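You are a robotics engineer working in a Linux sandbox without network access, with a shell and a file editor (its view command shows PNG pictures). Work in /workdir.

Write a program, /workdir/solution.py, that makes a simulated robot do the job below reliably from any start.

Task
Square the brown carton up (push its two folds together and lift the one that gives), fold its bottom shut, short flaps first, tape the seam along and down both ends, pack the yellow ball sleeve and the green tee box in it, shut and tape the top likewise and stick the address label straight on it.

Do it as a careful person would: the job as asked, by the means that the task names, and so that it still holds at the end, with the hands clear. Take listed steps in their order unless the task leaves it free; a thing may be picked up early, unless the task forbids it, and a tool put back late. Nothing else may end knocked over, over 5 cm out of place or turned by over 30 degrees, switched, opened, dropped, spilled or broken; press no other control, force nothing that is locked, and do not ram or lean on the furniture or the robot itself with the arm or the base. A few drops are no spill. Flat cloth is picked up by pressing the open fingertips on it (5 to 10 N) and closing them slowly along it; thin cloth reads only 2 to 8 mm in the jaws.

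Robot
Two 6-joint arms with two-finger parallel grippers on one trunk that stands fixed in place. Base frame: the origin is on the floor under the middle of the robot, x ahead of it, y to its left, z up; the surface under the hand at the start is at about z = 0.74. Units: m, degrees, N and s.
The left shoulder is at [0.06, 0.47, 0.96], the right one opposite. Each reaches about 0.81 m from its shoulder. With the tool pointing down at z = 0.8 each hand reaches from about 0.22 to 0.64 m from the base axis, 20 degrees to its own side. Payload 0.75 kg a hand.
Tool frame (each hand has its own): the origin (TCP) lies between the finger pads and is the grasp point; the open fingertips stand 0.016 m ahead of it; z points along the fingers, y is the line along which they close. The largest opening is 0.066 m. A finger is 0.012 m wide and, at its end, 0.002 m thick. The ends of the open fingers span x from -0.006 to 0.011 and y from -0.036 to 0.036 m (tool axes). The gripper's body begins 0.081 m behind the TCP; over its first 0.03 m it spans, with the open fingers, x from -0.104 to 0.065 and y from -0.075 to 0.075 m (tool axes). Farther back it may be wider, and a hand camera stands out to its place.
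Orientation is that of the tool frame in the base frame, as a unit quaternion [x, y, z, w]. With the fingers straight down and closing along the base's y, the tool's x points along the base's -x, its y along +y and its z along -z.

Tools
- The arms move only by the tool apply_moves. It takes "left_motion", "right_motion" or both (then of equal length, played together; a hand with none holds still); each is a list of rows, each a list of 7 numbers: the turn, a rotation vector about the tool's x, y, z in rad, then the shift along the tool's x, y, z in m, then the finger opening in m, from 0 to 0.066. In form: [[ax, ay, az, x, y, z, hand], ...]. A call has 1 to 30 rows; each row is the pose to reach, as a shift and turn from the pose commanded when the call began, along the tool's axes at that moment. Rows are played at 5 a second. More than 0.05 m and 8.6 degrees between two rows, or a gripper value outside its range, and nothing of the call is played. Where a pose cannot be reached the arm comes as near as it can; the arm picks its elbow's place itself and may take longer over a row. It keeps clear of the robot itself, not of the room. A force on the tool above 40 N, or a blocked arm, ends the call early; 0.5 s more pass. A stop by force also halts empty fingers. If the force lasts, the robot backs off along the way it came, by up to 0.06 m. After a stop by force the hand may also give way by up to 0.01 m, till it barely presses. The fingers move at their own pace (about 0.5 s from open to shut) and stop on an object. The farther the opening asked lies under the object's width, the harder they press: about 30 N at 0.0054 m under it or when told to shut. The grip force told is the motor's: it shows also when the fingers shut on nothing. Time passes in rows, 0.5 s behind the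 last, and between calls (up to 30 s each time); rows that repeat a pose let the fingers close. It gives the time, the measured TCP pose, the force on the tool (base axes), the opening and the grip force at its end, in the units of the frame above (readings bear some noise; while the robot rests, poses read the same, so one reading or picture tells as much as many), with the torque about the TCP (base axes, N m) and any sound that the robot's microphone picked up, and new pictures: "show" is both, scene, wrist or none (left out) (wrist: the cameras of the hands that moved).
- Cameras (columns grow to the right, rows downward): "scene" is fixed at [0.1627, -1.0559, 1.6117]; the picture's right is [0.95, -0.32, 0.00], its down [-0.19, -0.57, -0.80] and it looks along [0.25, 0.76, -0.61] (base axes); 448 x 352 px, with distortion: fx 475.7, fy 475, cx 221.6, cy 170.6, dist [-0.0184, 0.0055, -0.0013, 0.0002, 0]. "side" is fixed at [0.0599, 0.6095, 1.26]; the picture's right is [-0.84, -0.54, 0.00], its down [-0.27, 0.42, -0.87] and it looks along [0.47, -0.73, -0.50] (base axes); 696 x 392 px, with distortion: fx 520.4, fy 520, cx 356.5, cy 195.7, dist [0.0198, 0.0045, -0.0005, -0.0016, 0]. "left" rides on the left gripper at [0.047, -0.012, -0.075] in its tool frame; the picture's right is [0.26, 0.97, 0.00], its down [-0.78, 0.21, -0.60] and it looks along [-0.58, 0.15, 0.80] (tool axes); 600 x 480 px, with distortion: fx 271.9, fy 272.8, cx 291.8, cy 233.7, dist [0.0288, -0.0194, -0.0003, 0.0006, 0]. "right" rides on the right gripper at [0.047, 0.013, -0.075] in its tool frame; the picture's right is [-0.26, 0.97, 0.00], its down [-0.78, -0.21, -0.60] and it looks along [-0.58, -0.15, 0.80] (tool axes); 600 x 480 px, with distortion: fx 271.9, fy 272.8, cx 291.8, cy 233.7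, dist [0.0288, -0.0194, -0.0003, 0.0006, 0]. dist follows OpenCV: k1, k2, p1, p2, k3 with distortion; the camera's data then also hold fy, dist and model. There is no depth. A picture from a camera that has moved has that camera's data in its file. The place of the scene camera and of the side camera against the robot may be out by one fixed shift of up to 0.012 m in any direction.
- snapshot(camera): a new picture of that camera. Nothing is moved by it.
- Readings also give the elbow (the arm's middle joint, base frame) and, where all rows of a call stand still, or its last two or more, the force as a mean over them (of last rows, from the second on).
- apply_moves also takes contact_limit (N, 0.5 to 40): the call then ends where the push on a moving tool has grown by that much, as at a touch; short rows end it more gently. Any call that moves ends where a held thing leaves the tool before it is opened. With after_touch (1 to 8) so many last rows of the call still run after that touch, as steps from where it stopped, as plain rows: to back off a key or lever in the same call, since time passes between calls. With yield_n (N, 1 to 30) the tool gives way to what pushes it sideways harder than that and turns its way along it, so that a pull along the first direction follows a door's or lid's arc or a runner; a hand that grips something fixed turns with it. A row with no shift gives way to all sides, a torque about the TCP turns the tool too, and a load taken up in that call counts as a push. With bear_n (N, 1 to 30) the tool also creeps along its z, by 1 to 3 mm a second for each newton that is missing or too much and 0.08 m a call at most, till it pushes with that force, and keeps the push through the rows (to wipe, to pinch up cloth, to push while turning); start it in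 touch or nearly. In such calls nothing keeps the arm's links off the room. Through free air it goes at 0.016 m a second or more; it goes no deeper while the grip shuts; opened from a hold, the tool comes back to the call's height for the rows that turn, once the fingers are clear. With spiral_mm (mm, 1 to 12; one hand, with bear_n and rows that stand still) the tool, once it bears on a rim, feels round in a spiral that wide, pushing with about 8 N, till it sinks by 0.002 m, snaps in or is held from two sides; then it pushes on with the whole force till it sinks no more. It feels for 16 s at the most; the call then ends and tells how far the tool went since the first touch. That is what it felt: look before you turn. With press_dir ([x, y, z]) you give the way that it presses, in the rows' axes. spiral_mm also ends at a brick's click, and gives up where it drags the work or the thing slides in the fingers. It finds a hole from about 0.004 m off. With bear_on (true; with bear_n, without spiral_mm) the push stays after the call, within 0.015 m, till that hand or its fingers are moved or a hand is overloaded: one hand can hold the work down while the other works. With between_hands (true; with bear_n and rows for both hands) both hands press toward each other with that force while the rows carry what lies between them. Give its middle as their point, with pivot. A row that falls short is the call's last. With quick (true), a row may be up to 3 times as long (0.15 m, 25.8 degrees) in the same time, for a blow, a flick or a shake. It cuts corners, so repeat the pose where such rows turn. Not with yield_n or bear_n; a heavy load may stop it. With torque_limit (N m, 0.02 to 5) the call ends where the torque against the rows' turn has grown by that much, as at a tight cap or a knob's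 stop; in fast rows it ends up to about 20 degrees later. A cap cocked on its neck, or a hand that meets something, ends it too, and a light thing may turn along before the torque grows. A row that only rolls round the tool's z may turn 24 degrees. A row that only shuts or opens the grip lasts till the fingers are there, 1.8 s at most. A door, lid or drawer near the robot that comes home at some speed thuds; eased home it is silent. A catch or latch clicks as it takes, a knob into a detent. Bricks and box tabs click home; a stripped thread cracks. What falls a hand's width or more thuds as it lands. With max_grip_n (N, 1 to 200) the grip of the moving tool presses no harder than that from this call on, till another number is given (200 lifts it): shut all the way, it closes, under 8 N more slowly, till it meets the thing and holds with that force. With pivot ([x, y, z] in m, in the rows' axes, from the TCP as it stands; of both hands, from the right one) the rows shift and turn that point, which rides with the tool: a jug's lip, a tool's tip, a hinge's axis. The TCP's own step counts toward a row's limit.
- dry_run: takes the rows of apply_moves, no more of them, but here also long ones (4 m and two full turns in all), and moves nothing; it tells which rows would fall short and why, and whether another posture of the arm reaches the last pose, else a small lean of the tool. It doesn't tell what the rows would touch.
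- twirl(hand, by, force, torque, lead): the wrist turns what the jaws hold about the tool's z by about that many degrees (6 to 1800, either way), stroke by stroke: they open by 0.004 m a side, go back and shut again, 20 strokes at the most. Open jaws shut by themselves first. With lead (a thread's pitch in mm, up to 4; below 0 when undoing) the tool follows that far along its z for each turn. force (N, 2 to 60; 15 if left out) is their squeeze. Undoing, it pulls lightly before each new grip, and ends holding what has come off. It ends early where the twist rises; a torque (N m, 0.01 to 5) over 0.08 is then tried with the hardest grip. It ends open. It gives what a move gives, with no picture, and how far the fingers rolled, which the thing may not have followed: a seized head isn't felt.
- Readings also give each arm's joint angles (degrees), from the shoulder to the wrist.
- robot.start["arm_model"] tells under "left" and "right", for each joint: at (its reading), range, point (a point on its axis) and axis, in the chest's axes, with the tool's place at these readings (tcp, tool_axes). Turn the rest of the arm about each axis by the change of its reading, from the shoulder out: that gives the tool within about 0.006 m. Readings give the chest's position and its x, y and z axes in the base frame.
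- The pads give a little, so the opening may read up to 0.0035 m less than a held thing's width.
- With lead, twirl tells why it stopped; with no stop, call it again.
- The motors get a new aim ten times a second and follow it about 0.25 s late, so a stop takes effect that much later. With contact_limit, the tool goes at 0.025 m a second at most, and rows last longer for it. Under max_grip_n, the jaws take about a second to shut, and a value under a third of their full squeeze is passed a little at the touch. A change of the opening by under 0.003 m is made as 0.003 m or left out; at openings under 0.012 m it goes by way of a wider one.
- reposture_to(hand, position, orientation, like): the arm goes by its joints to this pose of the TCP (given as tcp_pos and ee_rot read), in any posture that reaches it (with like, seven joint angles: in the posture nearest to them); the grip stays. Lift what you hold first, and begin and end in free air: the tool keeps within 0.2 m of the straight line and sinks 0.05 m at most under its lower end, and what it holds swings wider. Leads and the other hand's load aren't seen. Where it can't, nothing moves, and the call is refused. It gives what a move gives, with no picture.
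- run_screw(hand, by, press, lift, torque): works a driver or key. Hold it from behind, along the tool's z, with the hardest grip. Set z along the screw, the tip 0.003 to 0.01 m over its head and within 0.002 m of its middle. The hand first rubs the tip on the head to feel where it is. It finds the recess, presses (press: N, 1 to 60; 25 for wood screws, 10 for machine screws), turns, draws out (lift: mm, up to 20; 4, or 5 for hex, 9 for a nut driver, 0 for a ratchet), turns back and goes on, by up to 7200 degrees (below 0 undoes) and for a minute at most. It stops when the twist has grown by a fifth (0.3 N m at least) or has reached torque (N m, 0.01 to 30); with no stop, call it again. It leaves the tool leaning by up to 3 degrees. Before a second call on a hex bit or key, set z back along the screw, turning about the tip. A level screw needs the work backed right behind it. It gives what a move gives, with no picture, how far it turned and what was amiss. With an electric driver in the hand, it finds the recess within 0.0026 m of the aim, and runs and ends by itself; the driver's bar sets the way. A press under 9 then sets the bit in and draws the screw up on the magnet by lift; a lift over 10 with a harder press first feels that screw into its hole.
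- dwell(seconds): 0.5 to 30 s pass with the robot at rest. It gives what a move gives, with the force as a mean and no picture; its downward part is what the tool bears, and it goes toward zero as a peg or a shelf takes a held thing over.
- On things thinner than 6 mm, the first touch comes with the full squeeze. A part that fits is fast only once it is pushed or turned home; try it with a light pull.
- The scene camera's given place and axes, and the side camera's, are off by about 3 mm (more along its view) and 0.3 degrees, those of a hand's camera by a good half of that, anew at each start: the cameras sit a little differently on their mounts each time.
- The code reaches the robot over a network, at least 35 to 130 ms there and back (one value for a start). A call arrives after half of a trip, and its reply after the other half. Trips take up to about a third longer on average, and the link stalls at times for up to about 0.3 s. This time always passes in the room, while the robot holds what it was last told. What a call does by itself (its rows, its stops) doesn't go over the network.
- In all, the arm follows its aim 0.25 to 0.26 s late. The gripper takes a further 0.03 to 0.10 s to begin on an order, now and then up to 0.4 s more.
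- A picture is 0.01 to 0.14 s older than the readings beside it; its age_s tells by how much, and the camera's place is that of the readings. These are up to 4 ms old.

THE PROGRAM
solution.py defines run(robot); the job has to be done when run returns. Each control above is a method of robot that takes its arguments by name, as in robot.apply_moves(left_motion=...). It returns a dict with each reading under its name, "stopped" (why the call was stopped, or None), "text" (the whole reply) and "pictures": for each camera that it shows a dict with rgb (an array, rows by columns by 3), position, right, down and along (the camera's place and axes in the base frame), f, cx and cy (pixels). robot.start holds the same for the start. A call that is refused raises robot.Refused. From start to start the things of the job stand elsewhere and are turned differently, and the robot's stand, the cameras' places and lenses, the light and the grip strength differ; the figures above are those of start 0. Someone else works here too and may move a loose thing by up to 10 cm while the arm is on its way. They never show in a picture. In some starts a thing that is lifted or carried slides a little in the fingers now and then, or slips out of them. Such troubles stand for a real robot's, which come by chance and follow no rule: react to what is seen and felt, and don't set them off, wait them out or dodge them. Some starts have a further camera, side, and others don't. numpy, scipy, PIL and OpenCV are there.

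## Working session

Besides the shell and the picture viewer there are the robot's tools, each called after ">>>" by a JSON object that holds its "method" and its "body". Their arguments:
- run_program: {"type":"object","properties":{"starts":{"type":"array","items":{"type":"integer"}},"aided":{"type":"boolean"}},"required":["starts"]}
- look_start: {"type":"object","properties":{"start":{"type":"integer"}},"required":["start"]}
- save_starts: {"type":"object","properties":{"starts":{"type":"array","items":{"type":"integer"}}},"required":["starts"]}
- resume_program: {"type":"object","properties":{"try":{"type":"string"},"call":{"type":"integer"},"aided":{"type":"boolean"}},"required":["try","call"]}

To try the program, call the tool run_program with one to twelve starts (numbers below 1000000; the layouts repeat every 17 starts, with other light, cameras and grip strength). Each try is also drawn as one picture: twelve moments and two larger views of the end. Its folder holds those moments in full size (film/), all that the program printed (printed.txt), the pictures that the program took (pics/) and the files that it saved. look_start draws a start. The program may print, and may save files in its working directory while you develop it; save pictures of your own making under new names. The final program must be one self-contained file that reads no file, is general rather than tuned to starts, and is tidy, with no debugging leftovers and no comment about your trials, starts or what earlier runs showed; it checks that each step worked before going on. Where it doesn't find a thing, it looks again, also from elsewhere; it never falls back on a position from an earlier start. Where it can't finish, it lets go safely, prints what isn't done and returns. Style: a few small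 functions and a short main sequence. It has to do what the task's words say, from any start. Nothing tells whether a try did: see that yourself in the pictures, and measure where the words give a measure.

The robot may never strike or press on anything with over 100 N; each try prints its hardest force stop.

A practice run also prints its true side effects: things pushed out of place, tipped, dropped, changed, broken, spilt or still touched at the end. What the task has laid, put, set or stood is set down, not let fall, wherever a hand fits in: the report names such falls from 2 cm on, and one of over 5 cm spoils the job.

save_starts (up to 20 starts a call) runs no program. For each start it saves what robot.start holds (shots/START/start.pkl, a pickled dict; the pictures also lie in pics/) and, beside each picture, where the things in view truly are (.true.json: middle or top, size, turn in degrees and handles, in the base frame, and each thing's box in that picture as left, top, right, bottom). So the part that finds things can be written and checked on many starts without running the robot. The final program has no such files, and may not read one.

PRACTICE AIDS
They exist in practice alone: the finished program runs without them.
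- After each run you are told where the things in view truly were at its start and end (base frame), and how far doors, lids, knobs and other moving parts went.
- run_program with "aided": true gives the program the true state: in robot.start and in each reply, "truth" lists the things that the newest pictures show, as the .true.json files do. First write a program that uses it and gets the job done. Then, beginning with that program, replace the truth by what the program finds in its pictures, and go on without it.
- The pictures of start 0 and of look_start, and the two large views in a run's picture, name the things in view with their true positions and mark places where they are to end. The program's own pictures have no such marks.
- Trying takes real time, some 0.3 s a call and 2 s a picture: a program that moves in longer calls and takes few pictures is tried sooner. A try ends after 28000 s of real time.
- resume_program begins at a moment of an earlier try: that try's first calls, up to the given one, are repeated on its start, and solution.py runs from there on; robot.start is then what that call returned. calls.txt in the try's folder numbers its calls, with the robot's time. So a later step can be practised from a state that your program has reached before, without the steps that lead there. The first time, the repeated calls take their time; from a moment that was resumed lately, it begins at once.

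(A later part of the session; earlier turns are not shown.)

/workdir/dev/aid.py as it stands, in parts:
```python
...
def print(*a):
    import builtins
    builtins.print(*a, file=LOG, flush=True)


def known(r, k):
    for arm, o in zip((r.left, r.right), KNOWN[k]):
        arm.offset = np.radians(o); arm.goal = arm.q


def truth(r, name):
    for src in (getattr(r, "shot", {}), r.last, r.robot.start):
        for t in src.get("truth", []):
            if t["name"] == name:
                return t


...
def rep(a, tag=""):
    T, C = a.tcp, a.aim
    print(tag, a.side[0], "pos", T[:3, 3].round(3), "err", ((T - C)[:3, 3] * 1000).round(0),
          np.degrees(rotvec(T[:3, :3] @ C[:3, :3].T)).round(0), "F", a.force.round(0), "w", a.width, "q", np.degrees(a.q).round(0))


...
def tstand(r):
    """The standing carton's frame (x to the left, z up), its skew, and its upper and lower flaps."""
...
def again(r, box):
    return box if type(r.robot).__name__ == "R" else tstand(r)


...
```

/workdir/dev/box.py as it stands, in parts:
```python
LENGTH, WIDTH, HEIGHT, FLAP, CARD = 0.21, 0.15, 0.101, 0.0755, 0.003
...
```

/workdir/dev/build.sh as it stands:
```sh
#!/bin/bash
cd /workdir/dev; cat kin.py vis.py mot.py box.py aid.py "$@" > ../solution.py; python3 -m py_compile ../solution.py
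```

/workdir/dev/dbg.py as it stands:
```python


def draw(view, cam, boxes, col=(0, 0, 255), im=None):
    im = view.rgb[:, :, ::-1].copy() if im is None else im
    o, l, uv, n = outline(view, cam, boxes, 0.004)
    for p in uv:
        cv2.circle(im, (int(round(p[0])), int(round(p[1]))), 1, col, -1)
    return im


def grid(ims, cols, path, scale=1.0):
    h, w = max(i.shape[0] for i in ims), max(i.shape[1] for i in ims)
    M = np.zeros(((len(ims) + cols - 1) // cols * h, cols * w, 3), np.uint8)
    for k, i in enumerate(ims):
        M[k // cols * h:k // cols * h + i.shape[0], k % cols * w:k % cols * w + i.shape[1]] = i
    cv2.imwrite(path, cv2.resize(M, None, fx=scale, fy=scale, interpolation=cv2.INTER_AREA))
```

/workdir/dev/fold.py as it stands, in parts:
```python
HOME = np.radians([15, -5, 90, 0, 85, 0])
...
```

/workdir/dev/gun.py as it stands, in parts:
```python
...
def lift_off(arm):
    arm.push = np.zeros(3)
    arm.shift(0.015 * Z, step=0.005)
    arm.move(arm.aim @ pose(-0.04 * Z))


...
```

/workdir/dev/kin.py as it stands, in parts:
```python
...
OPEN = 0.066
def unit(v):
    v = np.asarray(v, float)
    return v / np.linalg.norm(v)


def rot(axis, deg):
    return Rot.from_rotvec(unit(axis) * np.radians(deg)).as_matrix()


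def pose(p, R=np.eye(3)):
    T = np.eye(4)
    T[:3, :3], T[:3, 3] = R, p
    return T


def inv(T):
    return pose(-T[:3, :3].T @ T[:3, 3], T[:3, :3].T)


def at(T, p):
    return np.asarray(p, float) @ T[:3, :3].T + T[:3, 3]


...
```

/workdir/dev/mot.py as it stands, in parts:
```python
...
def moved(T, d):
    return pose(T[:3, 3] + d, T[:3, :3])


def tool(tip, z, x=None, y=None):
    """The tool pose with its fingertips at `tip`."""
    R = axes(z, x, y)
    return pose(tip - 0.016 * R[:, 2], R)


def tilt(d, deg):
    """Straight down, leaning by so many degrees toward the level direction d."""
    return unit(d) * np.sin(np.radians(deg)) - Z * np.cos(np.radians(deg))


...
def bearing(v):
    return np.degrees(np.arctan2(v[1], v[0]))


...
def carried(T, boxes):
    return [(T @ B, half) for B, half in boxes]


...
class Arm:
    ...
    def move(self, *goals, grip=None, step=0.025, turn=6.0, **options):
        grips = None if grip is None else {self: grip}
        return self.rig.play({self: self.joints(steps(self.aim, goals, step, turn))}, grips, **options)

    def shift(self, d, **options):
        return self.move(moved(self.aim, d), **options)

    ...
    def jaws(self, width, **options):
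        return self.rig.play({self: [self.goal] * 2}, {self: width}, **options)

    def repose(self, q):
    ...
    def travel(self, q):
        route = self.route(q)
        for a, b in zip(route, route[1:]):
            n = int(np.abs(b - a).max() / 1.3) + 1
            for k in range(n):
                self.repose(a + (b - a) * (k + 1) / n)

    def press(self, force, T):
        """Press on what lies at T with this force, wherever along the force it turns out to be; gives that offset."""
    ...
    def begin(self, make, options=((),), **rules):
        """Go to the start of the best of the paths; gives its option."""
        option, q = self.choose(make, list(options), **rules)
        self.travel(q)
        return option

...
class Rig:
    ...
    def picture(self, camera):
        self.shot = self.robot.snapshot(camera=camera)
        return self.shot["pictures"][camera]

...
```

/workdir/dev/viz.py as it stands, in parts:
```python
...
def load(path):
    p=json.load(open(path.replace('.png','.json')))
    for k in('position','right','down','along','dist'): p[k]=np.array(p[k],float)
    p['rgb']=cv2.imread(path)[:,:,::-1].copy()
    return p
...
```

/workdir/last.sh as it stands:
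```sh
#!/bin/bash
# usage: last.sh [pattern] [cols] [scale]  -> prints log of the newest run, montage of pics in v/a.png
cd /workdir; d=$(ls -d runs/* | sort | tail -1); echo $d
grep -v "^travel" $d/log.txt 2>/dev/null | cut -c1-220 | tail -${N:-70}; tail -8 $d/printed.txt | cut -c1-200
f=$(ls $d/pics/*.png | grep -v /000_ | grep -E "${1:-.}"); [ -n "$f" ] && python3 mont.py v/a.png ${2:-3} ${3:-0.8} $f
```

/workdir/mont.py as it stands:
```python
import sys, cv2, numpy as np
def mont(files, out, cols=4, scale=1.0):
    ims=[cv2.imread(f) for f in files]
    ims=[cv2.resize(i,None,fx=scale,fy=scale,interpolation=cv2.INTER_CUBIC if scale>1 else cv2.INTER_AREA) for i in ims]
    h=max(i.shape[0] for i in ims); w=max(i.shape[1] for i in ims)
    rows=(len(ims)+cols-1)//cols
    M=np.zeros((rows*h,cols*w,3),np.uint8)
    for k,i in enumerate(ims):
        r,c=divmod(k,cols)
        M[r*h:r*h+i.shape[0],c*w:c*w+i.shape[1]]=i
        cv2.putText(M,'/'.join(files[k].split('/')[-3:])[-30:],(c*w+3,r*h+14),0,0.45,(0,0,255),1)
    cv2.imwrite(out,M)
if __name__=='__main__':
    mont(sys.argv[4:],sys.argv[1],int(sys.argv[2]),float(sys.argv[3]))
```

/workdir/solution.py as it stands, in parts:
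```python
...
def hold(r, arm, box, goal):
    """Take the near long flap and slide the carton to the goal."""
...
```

View /workdir/v/a.png

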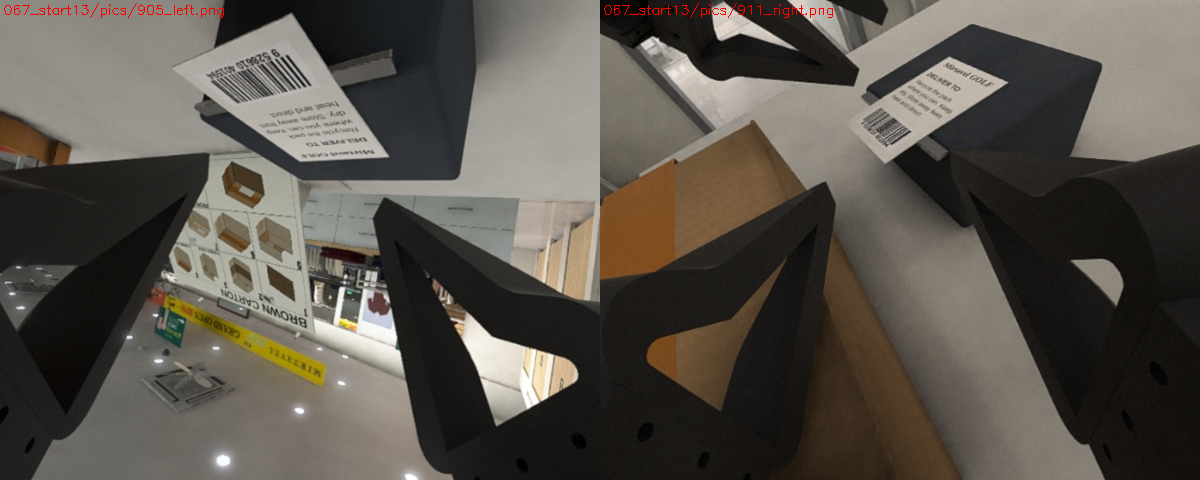

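```bash
cd /workdir
tail -12 runs/067_start13/calls.txt | cut -c1-60 | tr '\n' ';'; cd dev; cat > label.py <<'E'


LABEL = np.array([0.095, 0.06])


def on_label(sway, pitch, k, depth=0.015):
    """The tool's pose in the label's frame (x from its free end to its far end), the jaws over the free end."""
    R = rot(Y, pitch) @ rot(Z, -sway)
    return tool(np.array([depth - LABEL[0] / 2, 0.018 * np.sin(np.radians(sway)), 0]), R @ X, y=k * R @ Z)


def slide(r, box, d):
    arm = r.right
    hand = lambda T, lean, k, z: T @ tool(np.array([-0.03, 0, HEIGHT / 2 + CARD + z]), tilt(X, lean), y=k * Y)
    goal = moved(box.T, d)
    o = arm.begin(lambda *o: [hand(box.T, *o, 0.04), hand(box.T, *o, 0), hand(goal, *o, 0)], product((0, 10), (1, -1)))
    arm.jaws(OPEN); arm.move(hand(box.T, *o, 0.008))
    off = arm.press(-7 * Z, hand(box.T, *o, 0.002)); rep(arm)
    arm.push = -7 * Z + 3 * unit(d)
    arm.move(moved(hand(goal, *o, 0.002), off), step=0.01); rep(arm)
    lift_off(arm); arm.travel(HOME)
E
cat > e3.py <<'E'


def tl(r, tag, cams=("side",)):
    for c in cams: r.picture(c)
    print(tag, truth(r, "address label"), [l for l in r.last["text"].splitlines() if "heard" in l]); rep(r.left)


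def run(robot):
    r = Rig(robot); known(r, 13)
    le, ri = r.arms
    ri.repose(ri.goal); le.repose(le.goal)
    box = tstand(r)
    slide(r, box, -0.14 * Y)
    box = again(r, box)
    r.picture("scene"); t = truth(r, "address label")
    L = pose(t["centre"], rot(Z, t["yaw"] + 90)); r.world.pop("address label", None)
    o = le.begin(lambda *o: [L @ on_label(*o) @ pose(-0.05 * Z), L @ on_label(*o)], product((20,), (15,), (1, -1)))
    le.jaws(0.024); le.move(L @ on_label(*o), step=0.01); tl(r, "at", ("left", "side"))
    le.jaws(0); tl(r, "shut", ("left",))
    le.move(moved(le.aim, [-0.003, 0, 0.015]), step=0.004); tl(r, "up", ("left",))
    le.move(moved(le.aim, [-0.02, 0, 0.03]), step=0.006); tl(r, "up2", ("left", "side"))
    le.move(moved(le.aim, [-0.03, 0, 0.06]), step=0.01); tl(r, "up3", ("left", "side", "scene"))
    print(inv(le.tcp) @ L @ on_label(*o) @ inv(L))
E
./build.sh hack.py fold.py gun.py pack.py label.py e3.py;  python3 mock.py ../runs/066_start13; grep choose /tmp/mock/log.txt
```

```text
822 1095.1 s reposture_to;823 1096.4 s reposture_to;824 1096.7 s snapshot;825 1096.7 s snapshot;826 1098.9 s reposture_to;827 1098.9 s snapshot;828 1101.0 s reposture_to;829 1103.0 s reposture_to;830 1104.9 s reposture_to;831 1106.9 s reposture_to;832 1108.2 s reposture_to;833 1108.2 s snapshot;MOCK ok 25 calls 38 s
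choose right [0 1] cost 0.03 room 15 [53. 42. 56.  0. 82. 53.]
choose left [20 15  1] cost 22.94 room -28 [  52.   47.   98.   44.  -47. -109.]
```

>>> {"method": "resume_program", "body": {"try": "runs/067_start13", "call": 825, "aided": true}}

```text
start 13: the program ran to its end; ended at 1130 s after 33 calls; force stops 0; side effects: mail label is still touched; picture: runs/068_start13/film.png
truly, at the start (base frame, m): brown carton middle [0.48, -0.225, 0.742], turned -90.0 degrees; yellow ball sleeve middle [0.494, 0.112, 0.763], turned -171.0 degrees; brown carton inside top [0.435, -0.225, 0.818], turned -90.0 degrees; green tee box middle [0.455, -0.009, 0.755], turned 73.0 degrees; address label middle [0.601, 0.03, 0.815], turned -90.0 degrees; brown carton back bottom flap middle [0.391, -0.375, 0.751], turned to 0.0 degrees (shut 90.0, open 0.0); brown carton front bottom flap middle [0.391, -0.225, 0.742], turned to 0.0 degrees (shut 90.0, open 0.0); brown carton left bottom flap middle [0.395, -0.195, 0.748], turned to 0.0 degrees (shut 90.0, open 0.0); brown carton right bottom flap middle [0.395, -0.405, 0.744], turned to -0.0 degrees (shut 90.0, open 0.0); brown carton back wall middle [0.48, -0.375, 0.751], turned to 178.0 degrees (shut 90.0, open 0.0); brown carton left wall middle [0.48, -0.195, 0.748], turned to 2.0 degrees (shut 90.0, open 0.0); brown carton right wall middle [0.48, -0.405, 0.744], turned to 2.0 degrees (shut 90.0, open 0.0); brown carton back top flap middle [0.569, -0.375, 0.751], turned to 0.0 degrees (shut 90.0, open 0.0); brown carton left top flap middle [0.565, -0.195, 0.748], turned to 0.0 degrees (shut 90.0, open 0.0); brown carton front top flap middle [0.569, -0.225, 0.742], turned to 0.0 degrees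 (shut 90.0, open 0.0); brown carton right top flap middle [0.565, -0.405, 0.744], turned to -0.0 degrees (shut 90.0, open 0.0)
truly, at the end (base frame, m): brown carton middle [0.499, -0.182, 0.792], turned -98.0 degrees; address label middle [0.543, 0.03, 0.907], turned -90.0 degrees; brown carton left wall middle [0.438, -0.065, 0.792], turned to 90.0 degrees (shut 90.0, open 0.0); brown carton left top flap middle [0.433, -0.103, 0.839], turned to 90.0 degrees (shut 90.0, open 0.0); label feeder middle [0.636, 0.03, 0.777], turned -90.0 degrees; brown carton front top flap middle [0.462, -0.176, 0.843], turned to 90.3 degrees (shut 90.0, open 0.0); brown carton back top flap middle [0.385, -0.166, 0.843], turned to 90.2 degrees (shut 90.0, open 0.0); brown carton back wall middle [0.347, -0.16, 0.792], turned to 90.0 degrees (shut 90.0, open 0.0); brown carton right top flap middle [0.414, -0.239, 0.839], turned to 90.0 degrees (shut 90.0, open 0.0); brown carton back bottom flap middle [0.385, -0.166, 0.742], turned to 90.0 degrees (shut 90.0, open 0.0); brown carton right wall middle [0.408, -0.277, 0.792], turned to 90.0 degrees (shut 90.0, open 0.0); red tape gun middle [0.524, -0.635, 0.769], turned 10.0 degrees
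truly, parts that move: brown carton back bottom flap turns from 90 (shut) to 0 (open) degrees: 0 at the start, 0 to 90 on the way, 90 at the end; brown carton front bottom flap turns from 90 (shut) to 0 (open) degrees: 0 at the start, 0 to 0 on the way, 0 at the end; brown carton left bottom flap turns from 90 (shut) to 0 (open) degrees: 0 at the start, 0 to 0 on the way, 0 at the end; brown carton right bottom flap turns from 90 (shut) to 0 (open) degrees: -0 at the start, -0 to -0 on the way, -0 at the end; brown carton back wall turns from 90 (shut) to 0 (open) degrees: 178 at the start, 89.9 to 178 on the way, 90 at the end; brown carton left wall turns from 90 (shut) to 0 (open) degrees: 2 at the start, 2 to 90.1 on the way, 90 at the end; brown carton right wall turns from 90 (shut) to 0 (open) degrees: 2 at the start, 2 to 90.1 on the way, 90 at the end; brown carton back top flap turns from 90 (shut) to 0 (open) degrees: 0 at the start, 0 to 90.3 on the way, 90.2 at the end
```

```bash
cd /workdir; N=100 ./last.sh "left|side" 3 0.7 | cut -c1-200 | sed 's/walls.*top//'
```

```text
runs/068_start13
 t=1098    90    -    -    - [0.495, -0.038, 0.792] -93.0 90
choose right [0 1] cost 0.03 room 15 [ 49.  42.  57.   0.  82. -38.]
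 r pos [ 0.416 -0.065  0.86 ] err [-1. -1. -0.] [-1. -0. -0.] F [-2. -2. 10.] w 0.0655 q [ 49.  44.  61.  -0.  76. -38.]
 r pos [ 0.417 -0.204  0.861] err [ 0. -0.  1.] [ 0. -0.  0.] F [5. 6. 4.] w 0.0661 q [ 37.  25.  94.  -0.  61. -50.]
 t=1116    90   90   90   90 [0.499, -0.182, 0.792] -98.0 90
choose left [20 15 -1] cost 0.13 room 22 [ 52.  47.  98.  44. -47.  71.]
at {'name': 'address label', 'centre': [0.601, 0.03, 0.815], 'size': [0.06, 0.095, 0.0], 'yaw': -90.0, 'tilt': 0, 'foot_top_z': [0.814, 0.816]} []
 l pos [0.555 0.043 0.82 ] err [1. 1. 1.] [-0. -0.  1.] F [-3.  4.  2.] w 0.0239 q [ 49.  53.  85.  45. -42.  66.]
shut {'name': 'address label', 'centre': [0.601, 0.03, 0.819], 'size': [0.06, 0.095, 0.0], 'yaw': -90.0, 'tilt': 0, 'foot_top_z': [0.815, 0.823]} []
 l pos [0.555 0.042 0.82 ] err [ 1. -0.  1.] [-0. -0.  0.] F [-9.  9.  6.] w 0.0004 q [ 49.  54.  85.  44. -42.  67.]
up {'name': 'address label', 'centre': [0.598, 0.03, 0.826], 'size': [0.06, 0.095, 0.0], 'yaw': -90.0, 'tilt': 13, 'foot_top_z': [0.815, 0.836]} []
 l pos [0.552 0.042 0.833] err [ 1.  0. -1.] [-0.  0.  0.] F [ 4. -4. -4.] w 0.0004 q [ 49.  51.  86.  46. -41.  65.]
up2 {'name': 'address label', 'centre': [0.575, 0.031, 0.848], 'size': [0.06, 0.095, 0.0], 'yaw': -90.0, 'tilt': 24, 'foot_top_z': [0.831, 0.866]} []
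 l pos [0.532 0.042 0.864] err [ 1.  1. -0.] [ 0. -0.  0.] F [ 4. -4. -5.] w 0.0004 q [ 51.  45.  91.  49. -42.  63.]
up3 {'name': 'address label', 'centre': [0.543, 0.03, 0.907], 'size': [0.06, 0.095, 0.0], 'yaw': -90.0, 'tilt': 24, 'foot_top_z': [0.89, 0.925]} []
 l pos [0.501 0.041 0.923] err [ 0. -0. -1.] [-0.  0.  0.] F [ 4. -4. -3.] w 0.0004 q [ 54.  35.  97.  56. -40.  55.]
[[ 0.99999931 -0.00117219  0.00011449 -0.62801062]
 [ 0.00117242  0.99999713 -0.00208747  0.0579544 ]
 [-0.00011204  0.0020876   0.99999781 -0.74149466]
 [ 0.          0.          0.          1.        ]]
```

View /workdir/v/a.png

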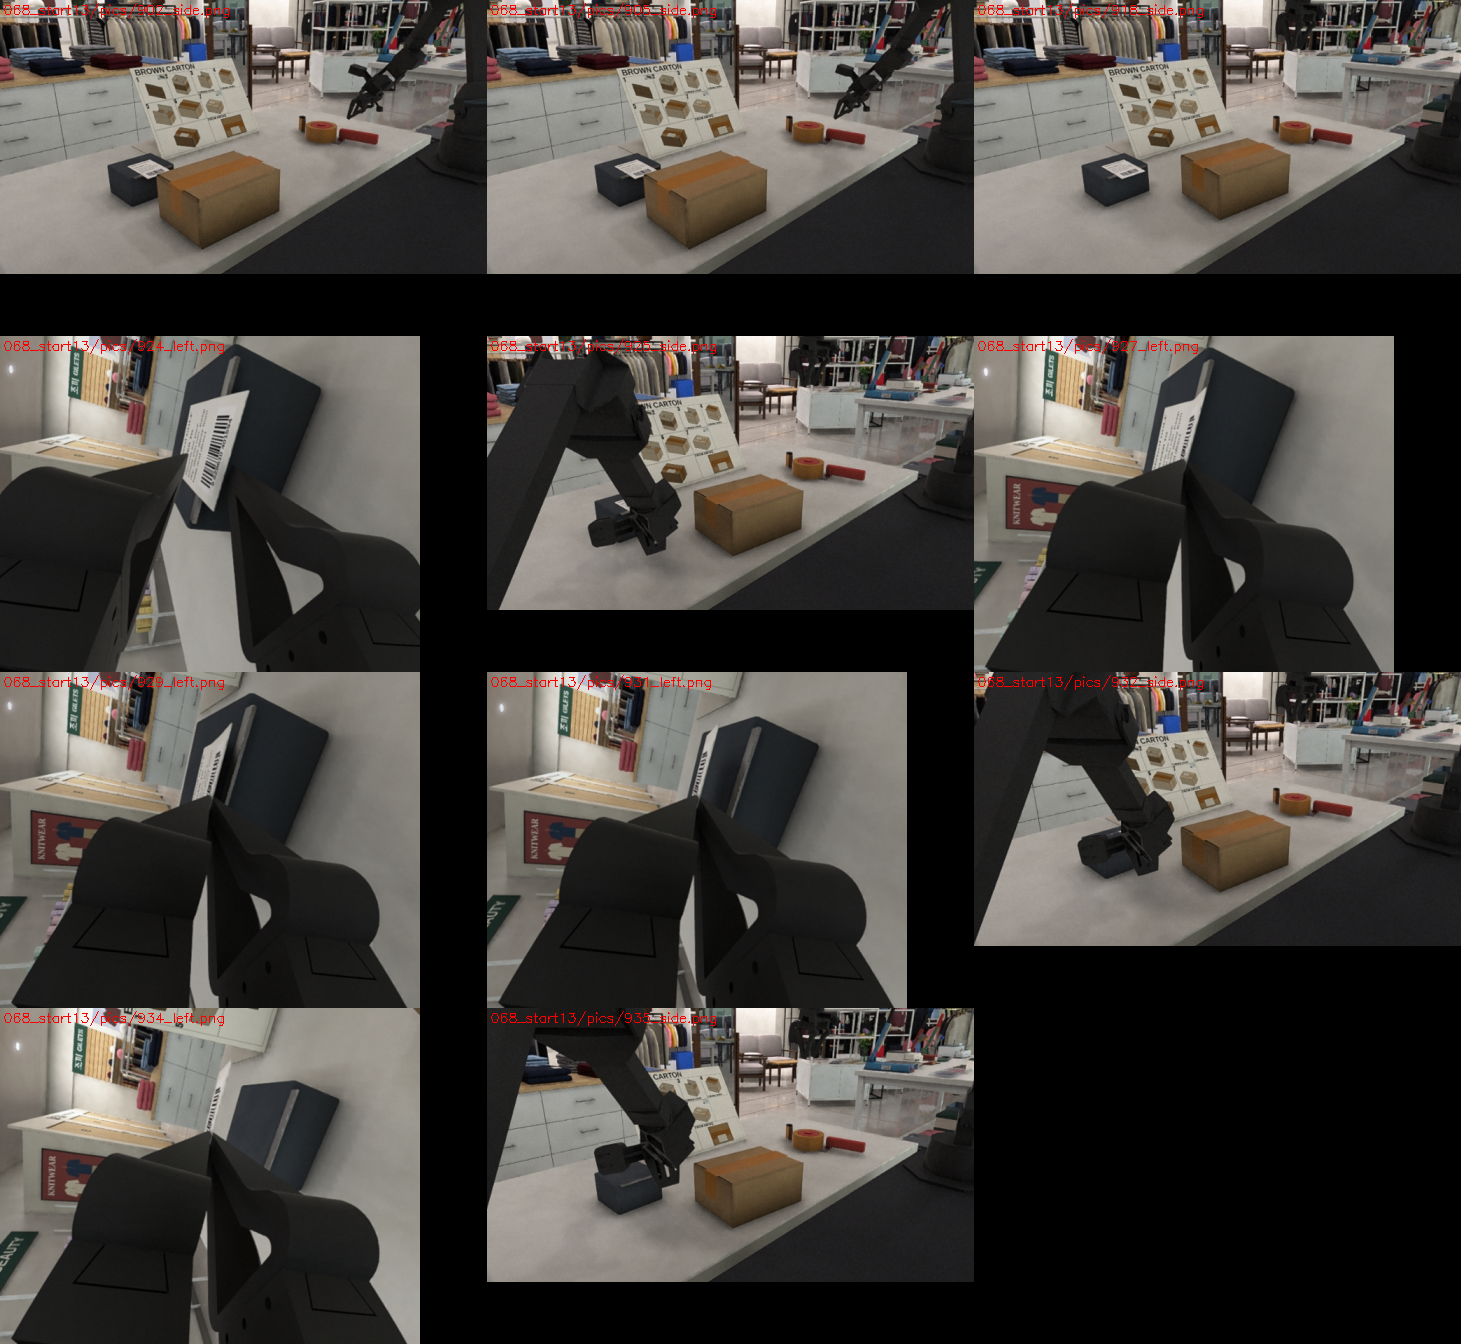

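```bash
cd /workdir; tail -4 runs/068_start13/calls.txt | cut -c1-60 | tr '\n' ';'; cd dev; cat > e3.py <<'E'


def tl(r, tag, P, cams=("side",)):
    for c in cams: r.picture(c)
    t = truth(r, "address label")
    print(tag, (at(inv(P), t["centre"]) * 1000).round(0), round(t["yaw"] + 90 - bearing(P[:3, 0]), 1), t["tilt"], t["foot_top_z"], [l for l in r.last["text"].splitlines() if "heard" in l]); rep(r.left)


def run(robot):
    r = Rig(robot); known(r, 13)
    le, ri = r.arms
    ri.repose(ri.goal); le.repose(le.goal)
    box = tstand(r); r.world.pop("address label", None)
    G = on_label(20, 15, -1)
    le.cargo = carried(inv(G) @ pose(-0.015 * Z), [(np.eye(4), np.array([0.048, 0.03, 0.02]))])
    P = box.T @ pose([0, 0.039, HEIGHT / 2 + CARD], rot(Z, 180))
    held = np.array([0.015 - LABEL[0] / 2, 0, 0])
    def hand(z, pitch=8.0):
        back = 0.08 - np.sqrt(0.08 ** 2 - min(z, 0.04) ** 2)
        return P @ pose(held + [back, 0, z], rot(Y, pitch)) @ pose(-held) @ G
    le.begin(lambda: [hand(0.09), hand(0.004)])
    for z in (0.06, 0.045, 0.035, 0.02, 0.01, 0.005):
        le.move(hand(z), step=0.005); tl(r, z, P, ("side", "left") if z in (0.035, 0.005) else ("side",))
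    le.cargo = []
    pad = lambda lean, k, x, z: P @ tool(np.array([x, 0, z]), tilt(-X, lean), y=k * Y)
    o = ri.begin(lambda *o: [pad(*o, 0.03, 0.05), pad(*o, 0.03, 0), pad(*o, -0.045, 0)], product((25, 35), (1, -1)))
    ri.jaws(0.024); ri.move(pad(*o, 0.03, 0.01))
    off = ri.press(-6 * Z, pad(*o, 0.03, 0.003)); tl(r, "pressed", P); rep(ri)
    ri.move(moved(pad(*o, 0.015, 0.003), off), step=0.005); tl(r, "wiped", P); rep(ri)
    le.move(moved(le.aim, 0.004 * Z), moved(le.aim, 0.004 * Z), grip=0.008); tl(r, "open", P, ("side", "left"))
    le.shift(-0.03 * P[:3, 0], step=0.004); tl(r, "back", P, ("side", "left"))
    le.shift(-0.05 * P[:3, 0] + 0.05 * Z); tl(r, "away", P, ("side", "left"))
    ri.move(moved(pad(*o, -0.045, 0.003), off), step=0.005); tl(r, "wiped", P); rep(ri)
    lift_off(ri); tl(r, "done", P, ("side", "right", "left"))
    ri.travel(HOME); le.travel(HOME); tl(r, "home", P, ("side", "scene"))
E
./build.sh hack.py fold.py gun.py pack.py label.py e3.py
```

```text
855 1129.5 s apply_moves;856 1129.5 s snapshot;857 1129.6 s snapshot;858 1129.6 s snapshot;
```

>>> {"method": "resume_program", "body": {"try": "runs/068_start13", "call": 858, "aided": true}}

```text
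start 13: the program crashed; ended at 1131 s after 3 calls; force stops 0; side effects: mail label is still touched; picture: runs/069_start13/film.png
truly, at the start (base frame, m): brown carton middle [0.48, -0.225, 0.742], turned -90.0 degrees; yellow ball sleeve middle [0.494, 0.112, 0.763], turned -171.0 degrees; brown carton inside top [0.435, -0.225, 0.818], turned -90.0 degrees; green tee box middle [0.455, -0.009, 0.755], turned 73.0 degrees; address label middle [0.601, 0.03, 0.815], turned -90.0 degrees; brown carton back bottom flap middle [0.391, -0.375, 0.751], turned to 0.0 degrees (shut 90.0, open 0.0); brown carton front bottom flap middle [0.391, -0.225, 0.742], turned to 0.0 degrees (shut 90.0, open 0.0); brown carton left bottom flap middle [0.395, -0.195, 0.748], turned to 0.0 degrees (shut 90.0, open 0.0); brown carton right bottom flap middle [0.395, -0.405, 0.744], turned to -0.0 degrees (shut 90.0, open 0.0); brown carton back wall middle [0.48, -0.375, 0.751], turned to 178.0 degrees (shut 90.0, open 0.0); brown carton left wall middle [0.48, -0.195, 0.748], turned to 2.0 degrees (shut 90.0, open 0.0); brown carton right wall middle [0.48, -0.405, 0.744], turned to 2.0 degrees (shut 90.0, open 0.0); brown carton back top flap middle [0.569, -0.375, 0.751], turned to 0.0 degrees (shut 90.0, open 0.0); brown carton left top flap middle [0.565, -0.195, 0.748], turned to 0.0 degrees (shut 90.0, open 0.0); brown carton front top flap middle [0.569, -0.225, 0.742], turned to 0.0 degrees (shut 90.0, open 0.0); brown carton right top flap middle [0.565, -0.405, 0.744], turned to -0.0 degrees (shut 90.0, open 0.0)
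truly, at the end (base frame, m): brown carton middle [0.499, -0.182, 0.792], turned -98.0 degrees; address label middle [0.543, 0.029, 0.908], turned -90.0 degrees; brown carton left wall middle [0.438, -0.065, 0.792], turned to 90.0 degrees (shut 90.0, open 0.0); brown carton left top flap middle [0.433, -0.103, 0.839], turned to 90.0 degrees (shut 90.0, open 0.0); label feeder middle [0.636, 0.03, 0.777], turned -90.0 degrees; brown carton front top flap middle [0.462, -0.176, 0.843], turned to 90.3 degrees (shut 90.0, open 0.0); brown carton back top flap middle [0.385, -0.166, 0.843], turned to 90.2 degrees (shut 90.0, open 0.0); brown carton back wall middle [0.347, -0.16, 0.792], turned to 90.0 degrees (shut 90.0, open 0.0); brown carton right top flap middle [0.414, -0.239, 0.839], turned to 90.0 degrees (shut 90.0, open 0.0); brown carton back bottom flap middle [0.385, -0.166, 0.742], turned to 90.0 degrees (shut 90.0, open 0.0); brown carton right wall middle [0.408, -0.277, 0.792], turned to 90.0 degrees (shut 90.0, open 0.0); red tape gun middle [0.524, -0.635, 0.769], turned 10.0 degrees
truly, parts that move: brown carton back bottom flap turns from 90 (shut) to 0 (open) degrees: 0 at the start, 0 to 90 on the way, 90 at the end; brown carton front bottom flap turns from 90 (shut) to 0 (open) degrees: 0 at the start, 0 to 0 on the way, 0 at the end; brown carton left bottom flap turns from 90 (shut) to 0 (open) degrees: 0 at the start, 0 to 0 on the way, 0 at the end; brown carton right bottom flap turns from 90 (shut) to 0 (open) degrees: -0 at the start, -0 to -0 on the way, -0 at the end; brown carton back wall turns from 90 (shut) to 0 (open) degrees: 178 at the start, 90 to 178 on the way, 90 at the end; brown carton left wall turns from 90 (shut) to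 0 (open) degrees: 2 at the start, 2 to 90 on the way, 90 at the end; brown carton right wall turns from 90 (shut) to 0 (open) degrees: 2 at the start, 2 to 90 on the way, 90 at the end; brown carton back top flap turns from 90 (shut) to 0 (open) degrees: 0 at the start, 0 to 90.2 on the way, 90.2 at the end
Traceback (most recent call last):
  File "solution.py", line 1268, in run
    le.begin(lambda: [hand(0.09), hand(0.004)])
    ~~~~~~~~^^^^^^^^^^^^^^^^^^^^^^^^^^^^^^^^^^^
  File "solution.py", line 525, in begin
    option, q = self.choose(make, list(options), **rules)
                ~~~~~~~~~~~^^^^^^^^^^^^^^^^^^^^^^^^^^^^^^
  File "solution.py", line 464, in choose
    raise Failed(f"the {self.side} hand cannot reach {make(*options[0])[-1][:3, 3].round(3)}")
<run_path>.Failed: the left hand cannot reach [ 0.403 -0.122  0.855]
```

```bash
cd /workdir; N=100 ./last.sh "left|right|scene" 4 0.55 | cut -c1-200 | sed 's/walls.*top//'
```

```text
runs/069_start13
 t=1131    90   90   90   90 [0.499, -0.182, 0.792] -98.0 90
    le.begin(lambda: [hand(0.09), hand(0.004)])
    ~~~~~~~~^^^^^^^^^^^^^^^^^^^^^^^^^^^^^^^^^^^
  File "solution.py", line 525, in begin
    option, q = self.choose(make, list(options), **rules)
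                ~~~~~~~~~~~^^^^^^^^^^^^^^^^^^^^^^^^^^^^^^
  File "solution.py", line 464, in choose
    raise Failed(f"the {self.side} hand cannot reach {make(*options[0])[-1][:3, 3].round(3)}")
<run_path>.Failed: the left hand cannot reach [ 0.403 -0.122  0.855]
```

View /workdir/v/a.png

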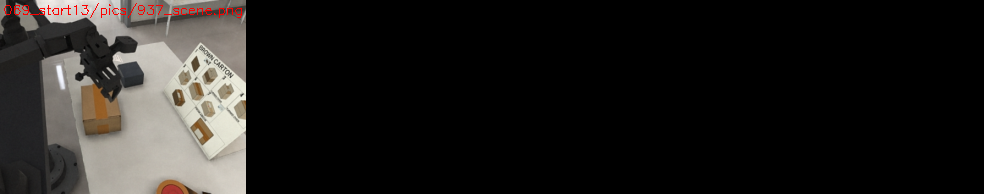

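```bash
cd /workdir/dev; python3 - <<'E'
s=open('e3.py').read()
s=s.replace("    P = box.T @","    slide(r, box, 0.08 * Y); box.T = moved(box.T, 0.08 * Y); box = again(r, box); r.world.pop('address label', None)\n    P = box.T @")
open('e3.py','w').write(s)
E
./build.sh hack.py fold.py gun.py pack.py label.py e3.py; python3 mock.py ../runs/069_start13; grep choose /tmp/mock/log.txt
```

```text
MOCK ok 43 calls 59 s
choose right [10  1] cost 0.03 room 30 [ 33.  18.  97.   9.  59. -53.]
choose left [] cost 0.60 room 39 [40. 53. 53. 71. 75. -3.]
choose right [25 -1] cost 0.05 room 24 [ 41.  16. 102.  23.  45. -55.]
```

>>> {"method": "resume_program", "body": {"try": "runs/068_start13", "call": 858, "aided": true}}

```text
start 13: the program ran to its end; ended at 1179 s after 59 calls; force stops 0; side effects: none; picture: runs/070_start13/film.png
truly, at the start (base frame, m): brown carton middle [0.48, -0.225, 0.742], turned -90.0 degrees; yellow ball sleeve middle [0.494, 0.112, 0.763], turned -171.0 degrees; brown carton inside top [0.435, -0.225, 0.818], turned -90.0 degrees; green tee box middle [0.455, -0.009, 0.755], turned 73.0 degrees; address label middle [0.601, 0.03, 0.815], turned -90.0 degrees; brown carton back bottom flap middle [0.391, -0.375, 0.751], turned to 0.0 degrees (shut 90.0, open 0.0); brown carton front bottom flap middle [0.391, -0.225, 0.742], turned to 0.0 degrees (shut 90.0, open 0.0); brown carton left bottom flap middle [0.395, -0.195, 0.748], turned to 0.0 degrees (shut 90.0, open 0.0); brown carton right bottom flap middle [0.395, -0.405, 0.744], turned to -0.0 degrees (shut 90.0, open 0.0); brown carton back wall middle [0.48, -0.375, 0.751], turned to 178.0 degrees (shut 90.0, open 0.0); brown carton left wall middle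 [0.48, -0.195, 0.748], turned to 2.0 degrees (shut 90.0, open 0.0); brown carton right wall middle [0.48, -0.405, 0.744], turned to 2.0 degrees (shut 90.0, open 0.0); brown carton back top flap middle [0.569, -0.375, 0.751], turned to 0.0 degrees (shut 90.0, open 0.0); brown carton left top flap middle [0.565, -0.195, 0.748], turned to 0.0 degrees (shut 90.0, open 0.0); brown carton front top flap middle [0.569, -0.225, 0.742], turned to 0.0 degrees (shut 90.0, open 0.0); brown carton right top flap middle [0.565, -0.405, 0.744], turned to -0.0 degrees (shut 90.0, open 0.0)
truly, at the end (base frame, m): brown carton middle [0.51, -0.05, 0.792], turned -101.0 degrees; address label middle [0.382, -0.032, 0.845], turned 169.0 degrees; brown carton right top flap middle [0.422, -0.103, 0.839], turned to 89.9 degrees (shut 90.0, open 0.0); brown carton right wall middle [0.415, -0.141, 0.792], turned to 90.0 degrees (shut 90.0, open 0.0); brown carton front top flap middle [0.473, -0.043, 0.843], turned to 90.2 degrees (shut 90.0, open 0.0); brown carton back top flap middle [0.397, -0.029, 0.843], turned to 90.2 degrees (shut 90.0, open 0.0); red tape gun middle [0.524, -0.635, 0.769], turned 10.0 degrees; brown carton left top flap middle [0.447, 0.032, 0.839], turned to 89.9 degrees (shut 90.0, open 0.0); brown carton left wall middle [0.454, 0.069, 0.792], turned to 90.0 degrees (shut 90.0, open 0.0)
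truly, parts that move: brown carton back bottom flap turns from 90 (shut) to 0 (open) degrees: 0 at the start, 0 to 90 on the way, 90 at the end; brown carton front bottom flap turns from 90 (shut) to 0 (open) degrees: 0 at the start, 0 to 0 on the way, 0 at the end; brown carton left bottom flap turns from 90 (shut) to 0 (open) degrees: 0 at the start, 0 to 0 on the way, 0 at the end; brown carton right bottom flap turns from 90 (shut) to 0 (open) degrees: -0 at the start, -0 to -0 on the way, -0 at the end; brown carton back wall turns from 90 (shut) to 0 (open) degrees: 178 at the start, 90 to 178 on the way, 90 at the end; brown carton left wall turns from 90 (shut) to 0 (open) degrees: 2 at the start, 2 to 90 on the way, 90 at the end; brown carton right wall turns from 90 (shut) to 0 (open) degrees: 2 at the start, 2 to 90 on the way, 90 at the end; brown carton back top flap turns from 90 (shut) to 0 (open) degrees: 0 at the start, 0 to 90.2 on the way, 90.2 at the end
```

```bash
cd /workdir; N=100 ./last.sh "left|right|scene" 4 0.55 | cut -c1-200 | sed 's/walls.*top//'
```

```text
runs/070_start13
 t=1131    90   90   90   90 [0.499, -0.182, 0.792] -98.0 90
choose right [10  1] cost 0.03 room 30 [ 33.  18.  97.   9.  59. -53.]
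 r pos [ 0.418 -0.204  0.862] err [-1. -1. -1.] [0. 0. 0.] F [-1. -2. 11.] w 0.0655 q [ 33.  22. 100.  10.  52. -54.]
 r pos [ 0.42  -0.125  0.862] err [ 1. -2. -1.] [-0. -0. -0.] F [-3. -5.  4.] w 0.0659 q [ 41.  30.  86.   8.  57. -44.]
 t=1142    90   90   90   90 [0.501, -0.102, 0.792] -97.0 90
choose left [] cost 1.01 room 6 [40. 52. 54. 72. 74. -3.]
refused [ 40.  23.  75.  62. -42.  32.] [40. 38. 64. 67. 16. 15.]
0.06 [ 11. -12.  42.] 360.0 32 [0.864, 0.912] []
 l pos [ 0.403 -0.053  0.912] err [1. 1. 1.] [-0. -0.  0.] F [ 1. -0.  1.] w 0.0004 q [40. 55. 55. 73. 73. -7.]
0.045 [ 12. -11.  28.] 360.0 32 [0.85, 0.897] []
 l pos [ 0.404 -0.054  0.898] err [2. 0. 1.] [-0.  0.  0.] F [ 0. -1.  1.] w 0.0004 q [40. 56. 55. 73. 72. -8.]
0.035 [ 12. -13.  20.] 360.0 27 [0.845, 0.887] []
 l pos [ 0.402 -0.052  0.887] err [-1. -1.  1.] [-0.  0.  0.] F [0. 0. 1.] w 0.0004 q [40. 57. 56. 74. 72. -9.]
0.02 [  8. -14.  13.] 360.0 17 [0.845, 0.873] []
 l pos [ 0.403 -0.046  0.874] err [-0. -1.  2.] [-0.  0.  0.] F [ 1. -1.  1.] w 0.0004 q [ 39.  57.  57.  74.  72. -12.]
0.01 [  7. -14.   7.] 360.0 5 [0.845, 0.862] []
 l pos [ 0.403 -0.045  0.863] err [-1. -1.  1.] [ 0.  0. -0.] F [ 1. -0.  1.] w 0.0004 q [ 39.  58.  57.  74.  72. -13.]
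0.005 [  7. -14.   5.] 360.0 3 [0.845, 0.858] []
 l pos [ 0.402 -0.044  0.858] err [-1. -1.  2.] [-0.  0. -0.] F [ 1. -2.  2.] w 0.0004 q [ 39.  59.  57.  75.  72. -13.]
choose right [25 -1] cost 0.05 room 24 [ 40.  16. 101.  24.  46. -57.]
pressed [  7. -14.   5.] 360.0 0 [0.845, 0.857] []
 l pos [ 0.403 -0.044  0.857] err [-1. -1.  1.] [-0.  0.  0.] F [ 0. -1.  3.] w 0.0004 q [ 39.  59.  58.  75.  72. -14.]
 r pos [ 0.381 -0.125  0.863] err [-1. -1.  0.] [ 0.  0. -0.] F [-2. -4. 15.] w 0.0239 q [ 40.  21. 105.  28.  39. -62.]
wiped [  6. -13.   5.] 360.0 0 [0.845, 0.857] []
 l pos [ 0.404 -0.043  0.857] err [1. 1. 1.] [-0.  0.  0.] F [-1.  1.  2.] w 0.0004 q [ 39.  59.  58.  75.  72. -14.]
 r pos [ 0.389 -0.116  0.863] err [ 5. -7. -0.] [-0. -0. -1.] F [-5. -8.  9.] w 0.0241 q [ 40.  23. 102.  26.  40. -60.]
open [  6. -13.   4.] 360.0 0 [0.845, 0.856] []
 l pos [ 0.404 -0.043  0.86 ] err [ 1.  0. -0.] [0. 0. 0.] F [ 6. -5. -3.] w 0.0086 q [ 39.  59.  58.  75.  72. -13.]
back [  5. -13.   0.] 360.0 0 [0.845, 0.847] []
 l pos [ 0.407 -0.014  0.861] err [-0. -0.  0.] [-0.  0.  0.] F [ 7. -4. -3.] w 0.0086 q [ 36.  55.  65.  75.  73. -18.]
away [  5. -13.   0.] 360.0 0 [0.845, 0.847] []
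 l pos [0.414 0.036 0.911] err [1. 0. 0.] [-0. -0. -0.] F [ 6. -3. -3.] w 0.0086 q [ 31.  45.  73.  72.  77. -18.]
wiped [-55. -11.   0.] 356.0 0 [0.845, 0.846] []
 l pos [0.413 0.037 0.911] err [-0.  1.  0.] [-0. -0. -0.] F [ 5. -3. -1.] w 0.0086 q [ 31.  45.  73.  72.  77. -18.]
 r pos [ 0.396 -0.055  0.863] err [ 5. -5. -0.] [-0. -0. -1.] F [-3. -6.  6.] w 0.0241 q [ 46.  30.  89.  21.  43. -50.]
done [-55. -11.  -1.] 356.0 0 [0.845, 0.846] []
 l pos [0.413 0.037 0.911] err [-1.  1.  1.] [-0. -0. -0.] F [ 4. -3. -3.] w 0.0086 q [ 31.  45.  74.  72.  77. -18.]
home [-55. -11.  -1.] 356.0 0 [0.845, 0.846] []
 l pos [0.414 0.375 1.093] err [0. 0. 0.] [-0.  0.  0.] F [ 5. -2.  2.] w 0.0086 q [15. -5. 90.  0. 85.  0.]
```

View /workdir/v/a.png

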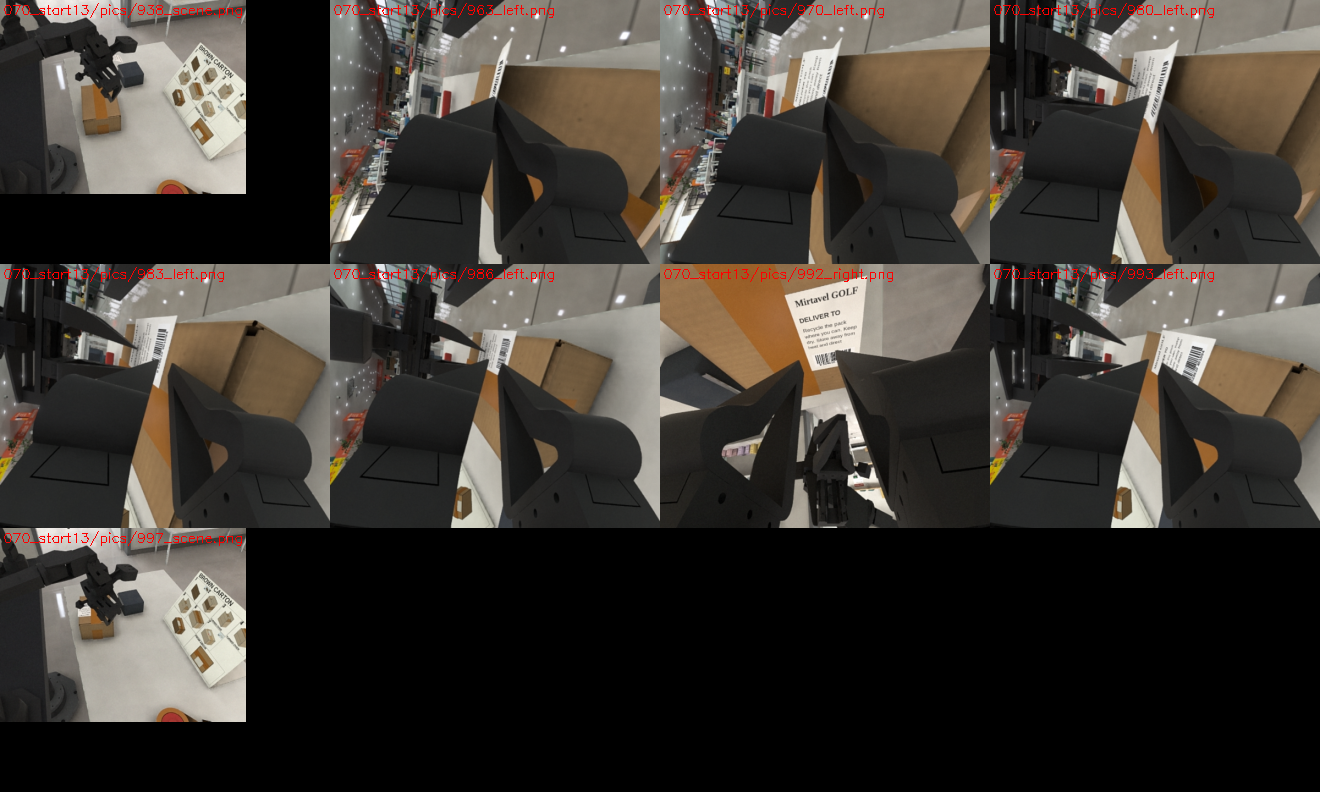

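```bash
cd /workdir
cd dev; python3 - <<'E'
import cv2, pickle, numpy as np
print(cv2.__version__, hasattr(cv2,'SIFT_create'))
tr,out=pickle.load(open('c13.pkl','rb'))
print(len(out), [type(o) for o in out[0]], out[0][3].keys())
E
cat t3.py | head -40; grep -l "cal.pkl" ../runs/*/solution.py; ls ../runs/*/*.pkl | grep -v data.pkl
```

```text
4.12.0 True
exec(open('kin.py').read()+open('vis.py').read()+open('dbg.py').read())
import pickle,sys
from scipy.optimize import least_squares
np.set_printoptions(precision=2,suppress=True,linewidth=200)
tr,out=pickle.load(open(sys.argv[1],'rb'));res=pickle.load(open(sys.argv[2],'rb'))
t={a['name']:a for a in tr}
c=np.array(t['brown carton']['centre']);c2=np.array(t['brown carton back wall']['pivot']);L=unit((c-c2)*[1,1,0])
F0=pose([c[0],c[1],0.74],axes(Z,x=L))
def model(x):
    F=F0@pose([x[3],x[4],0],rz(x[5]))
    return [(F@pose([-0.075,0,0.0062]),[0.18+x[0],0.05,0.0055]),(F@pose([0,0,0.0015]),[0.105+x[2],0.1265+x[1],0.0015]),(F@pose([-0.15,0,0.011]),[0.105+x[2],0.1265+x[1],0.0015]),
     (F@pose([0.03,0,0.008]),[0.075+x[6],0.123+x[7],0.0015]),(F@pose([-0.18,0,0.0045]),[0.075+x[6],0.123+x[7],0.0015])]
x0=np.zeros(8);x0[6]=-.004
obs=[]
for (s,q,T,p,f,qc),r in zip(out,res):
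    v=View(p,T);o,l,uv,n=outline(v,v.camera(r[3]),model(x0),.005)
    d,ok=seek_edges(v,v.warm,uv,n,3,.04)
    obs.append((s,q,qc,T,v,o[ok],l[ok],(uv+d[:,None]*n)[ok],n[ok]))
def delta(e): return pose(e[3:],Rot.from_rotvec(e[:3]).as_matrix())
def G(s,q):
    T,el,wr=fk(s,q,True)
    w=T[:3,3]-.09*T[:3,2]
    def tq(j,pts):
        qq=q.copy();qq[j]+=1e-4;T2,e2,w2=fk(s,qq,True);w2b=T2[:3,3]-.09*T2[:3,2]
        return -9.8*(1.1*(e2-el)[2]+.9*(w2-wr)[2]+.9*(w2b-w)[2])/1e-4
    return np.array([tq(j,0) for j in range(6)])
Gs=[G(o[0],o[1]) for o in obs]
def cam(k,x,mode):
    s,q,qc,T,v=obs[k][:5];a=x[8+18*(s=='right'):][:18]
    dq=a[:6]+(a[12:18]*Gs[k] if mode else 0)
    Tt=fk(s,q+dq)@inv(fk(s,q))@T
    return Tt@inv(T)@v.T@delta(a[6:12]),Tt
for mode in (0,1):
    sp=np.r_[[.005]*3,.0005,.0005,.003,.005,.005,([.05]*6+[.003]*3+[.002]*3+[.01]*6)*2]
    def f(x):
        b=model(x0+x[:8])
        return np.concatenate([((o[4].project(place(b,o[5],o[6]),cam(k,x,mode)[0])-o[7])*o[8]).sum(1)*.5 for k,o in enumerate(obs)]+[x/sp])
    r=least_squares(f,np.zeros(44),x_scale=sp,loss='soft_l1');x=r.x
    print('mode',mode,'dims',(x0+x[:8])*1e3)
    for i in(0,1):
../runs/010_start12/solution.py
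../runs/010_start13/solution.py
../runs/005_start5/track.pkl
../runs/007_start12/h.pkl
../runs/010_start13/cal.pklTraceback (most recent call last):
  File "<stdin>", line 3, in <module>
ValueError: too many values to unpack (expected 2)
```

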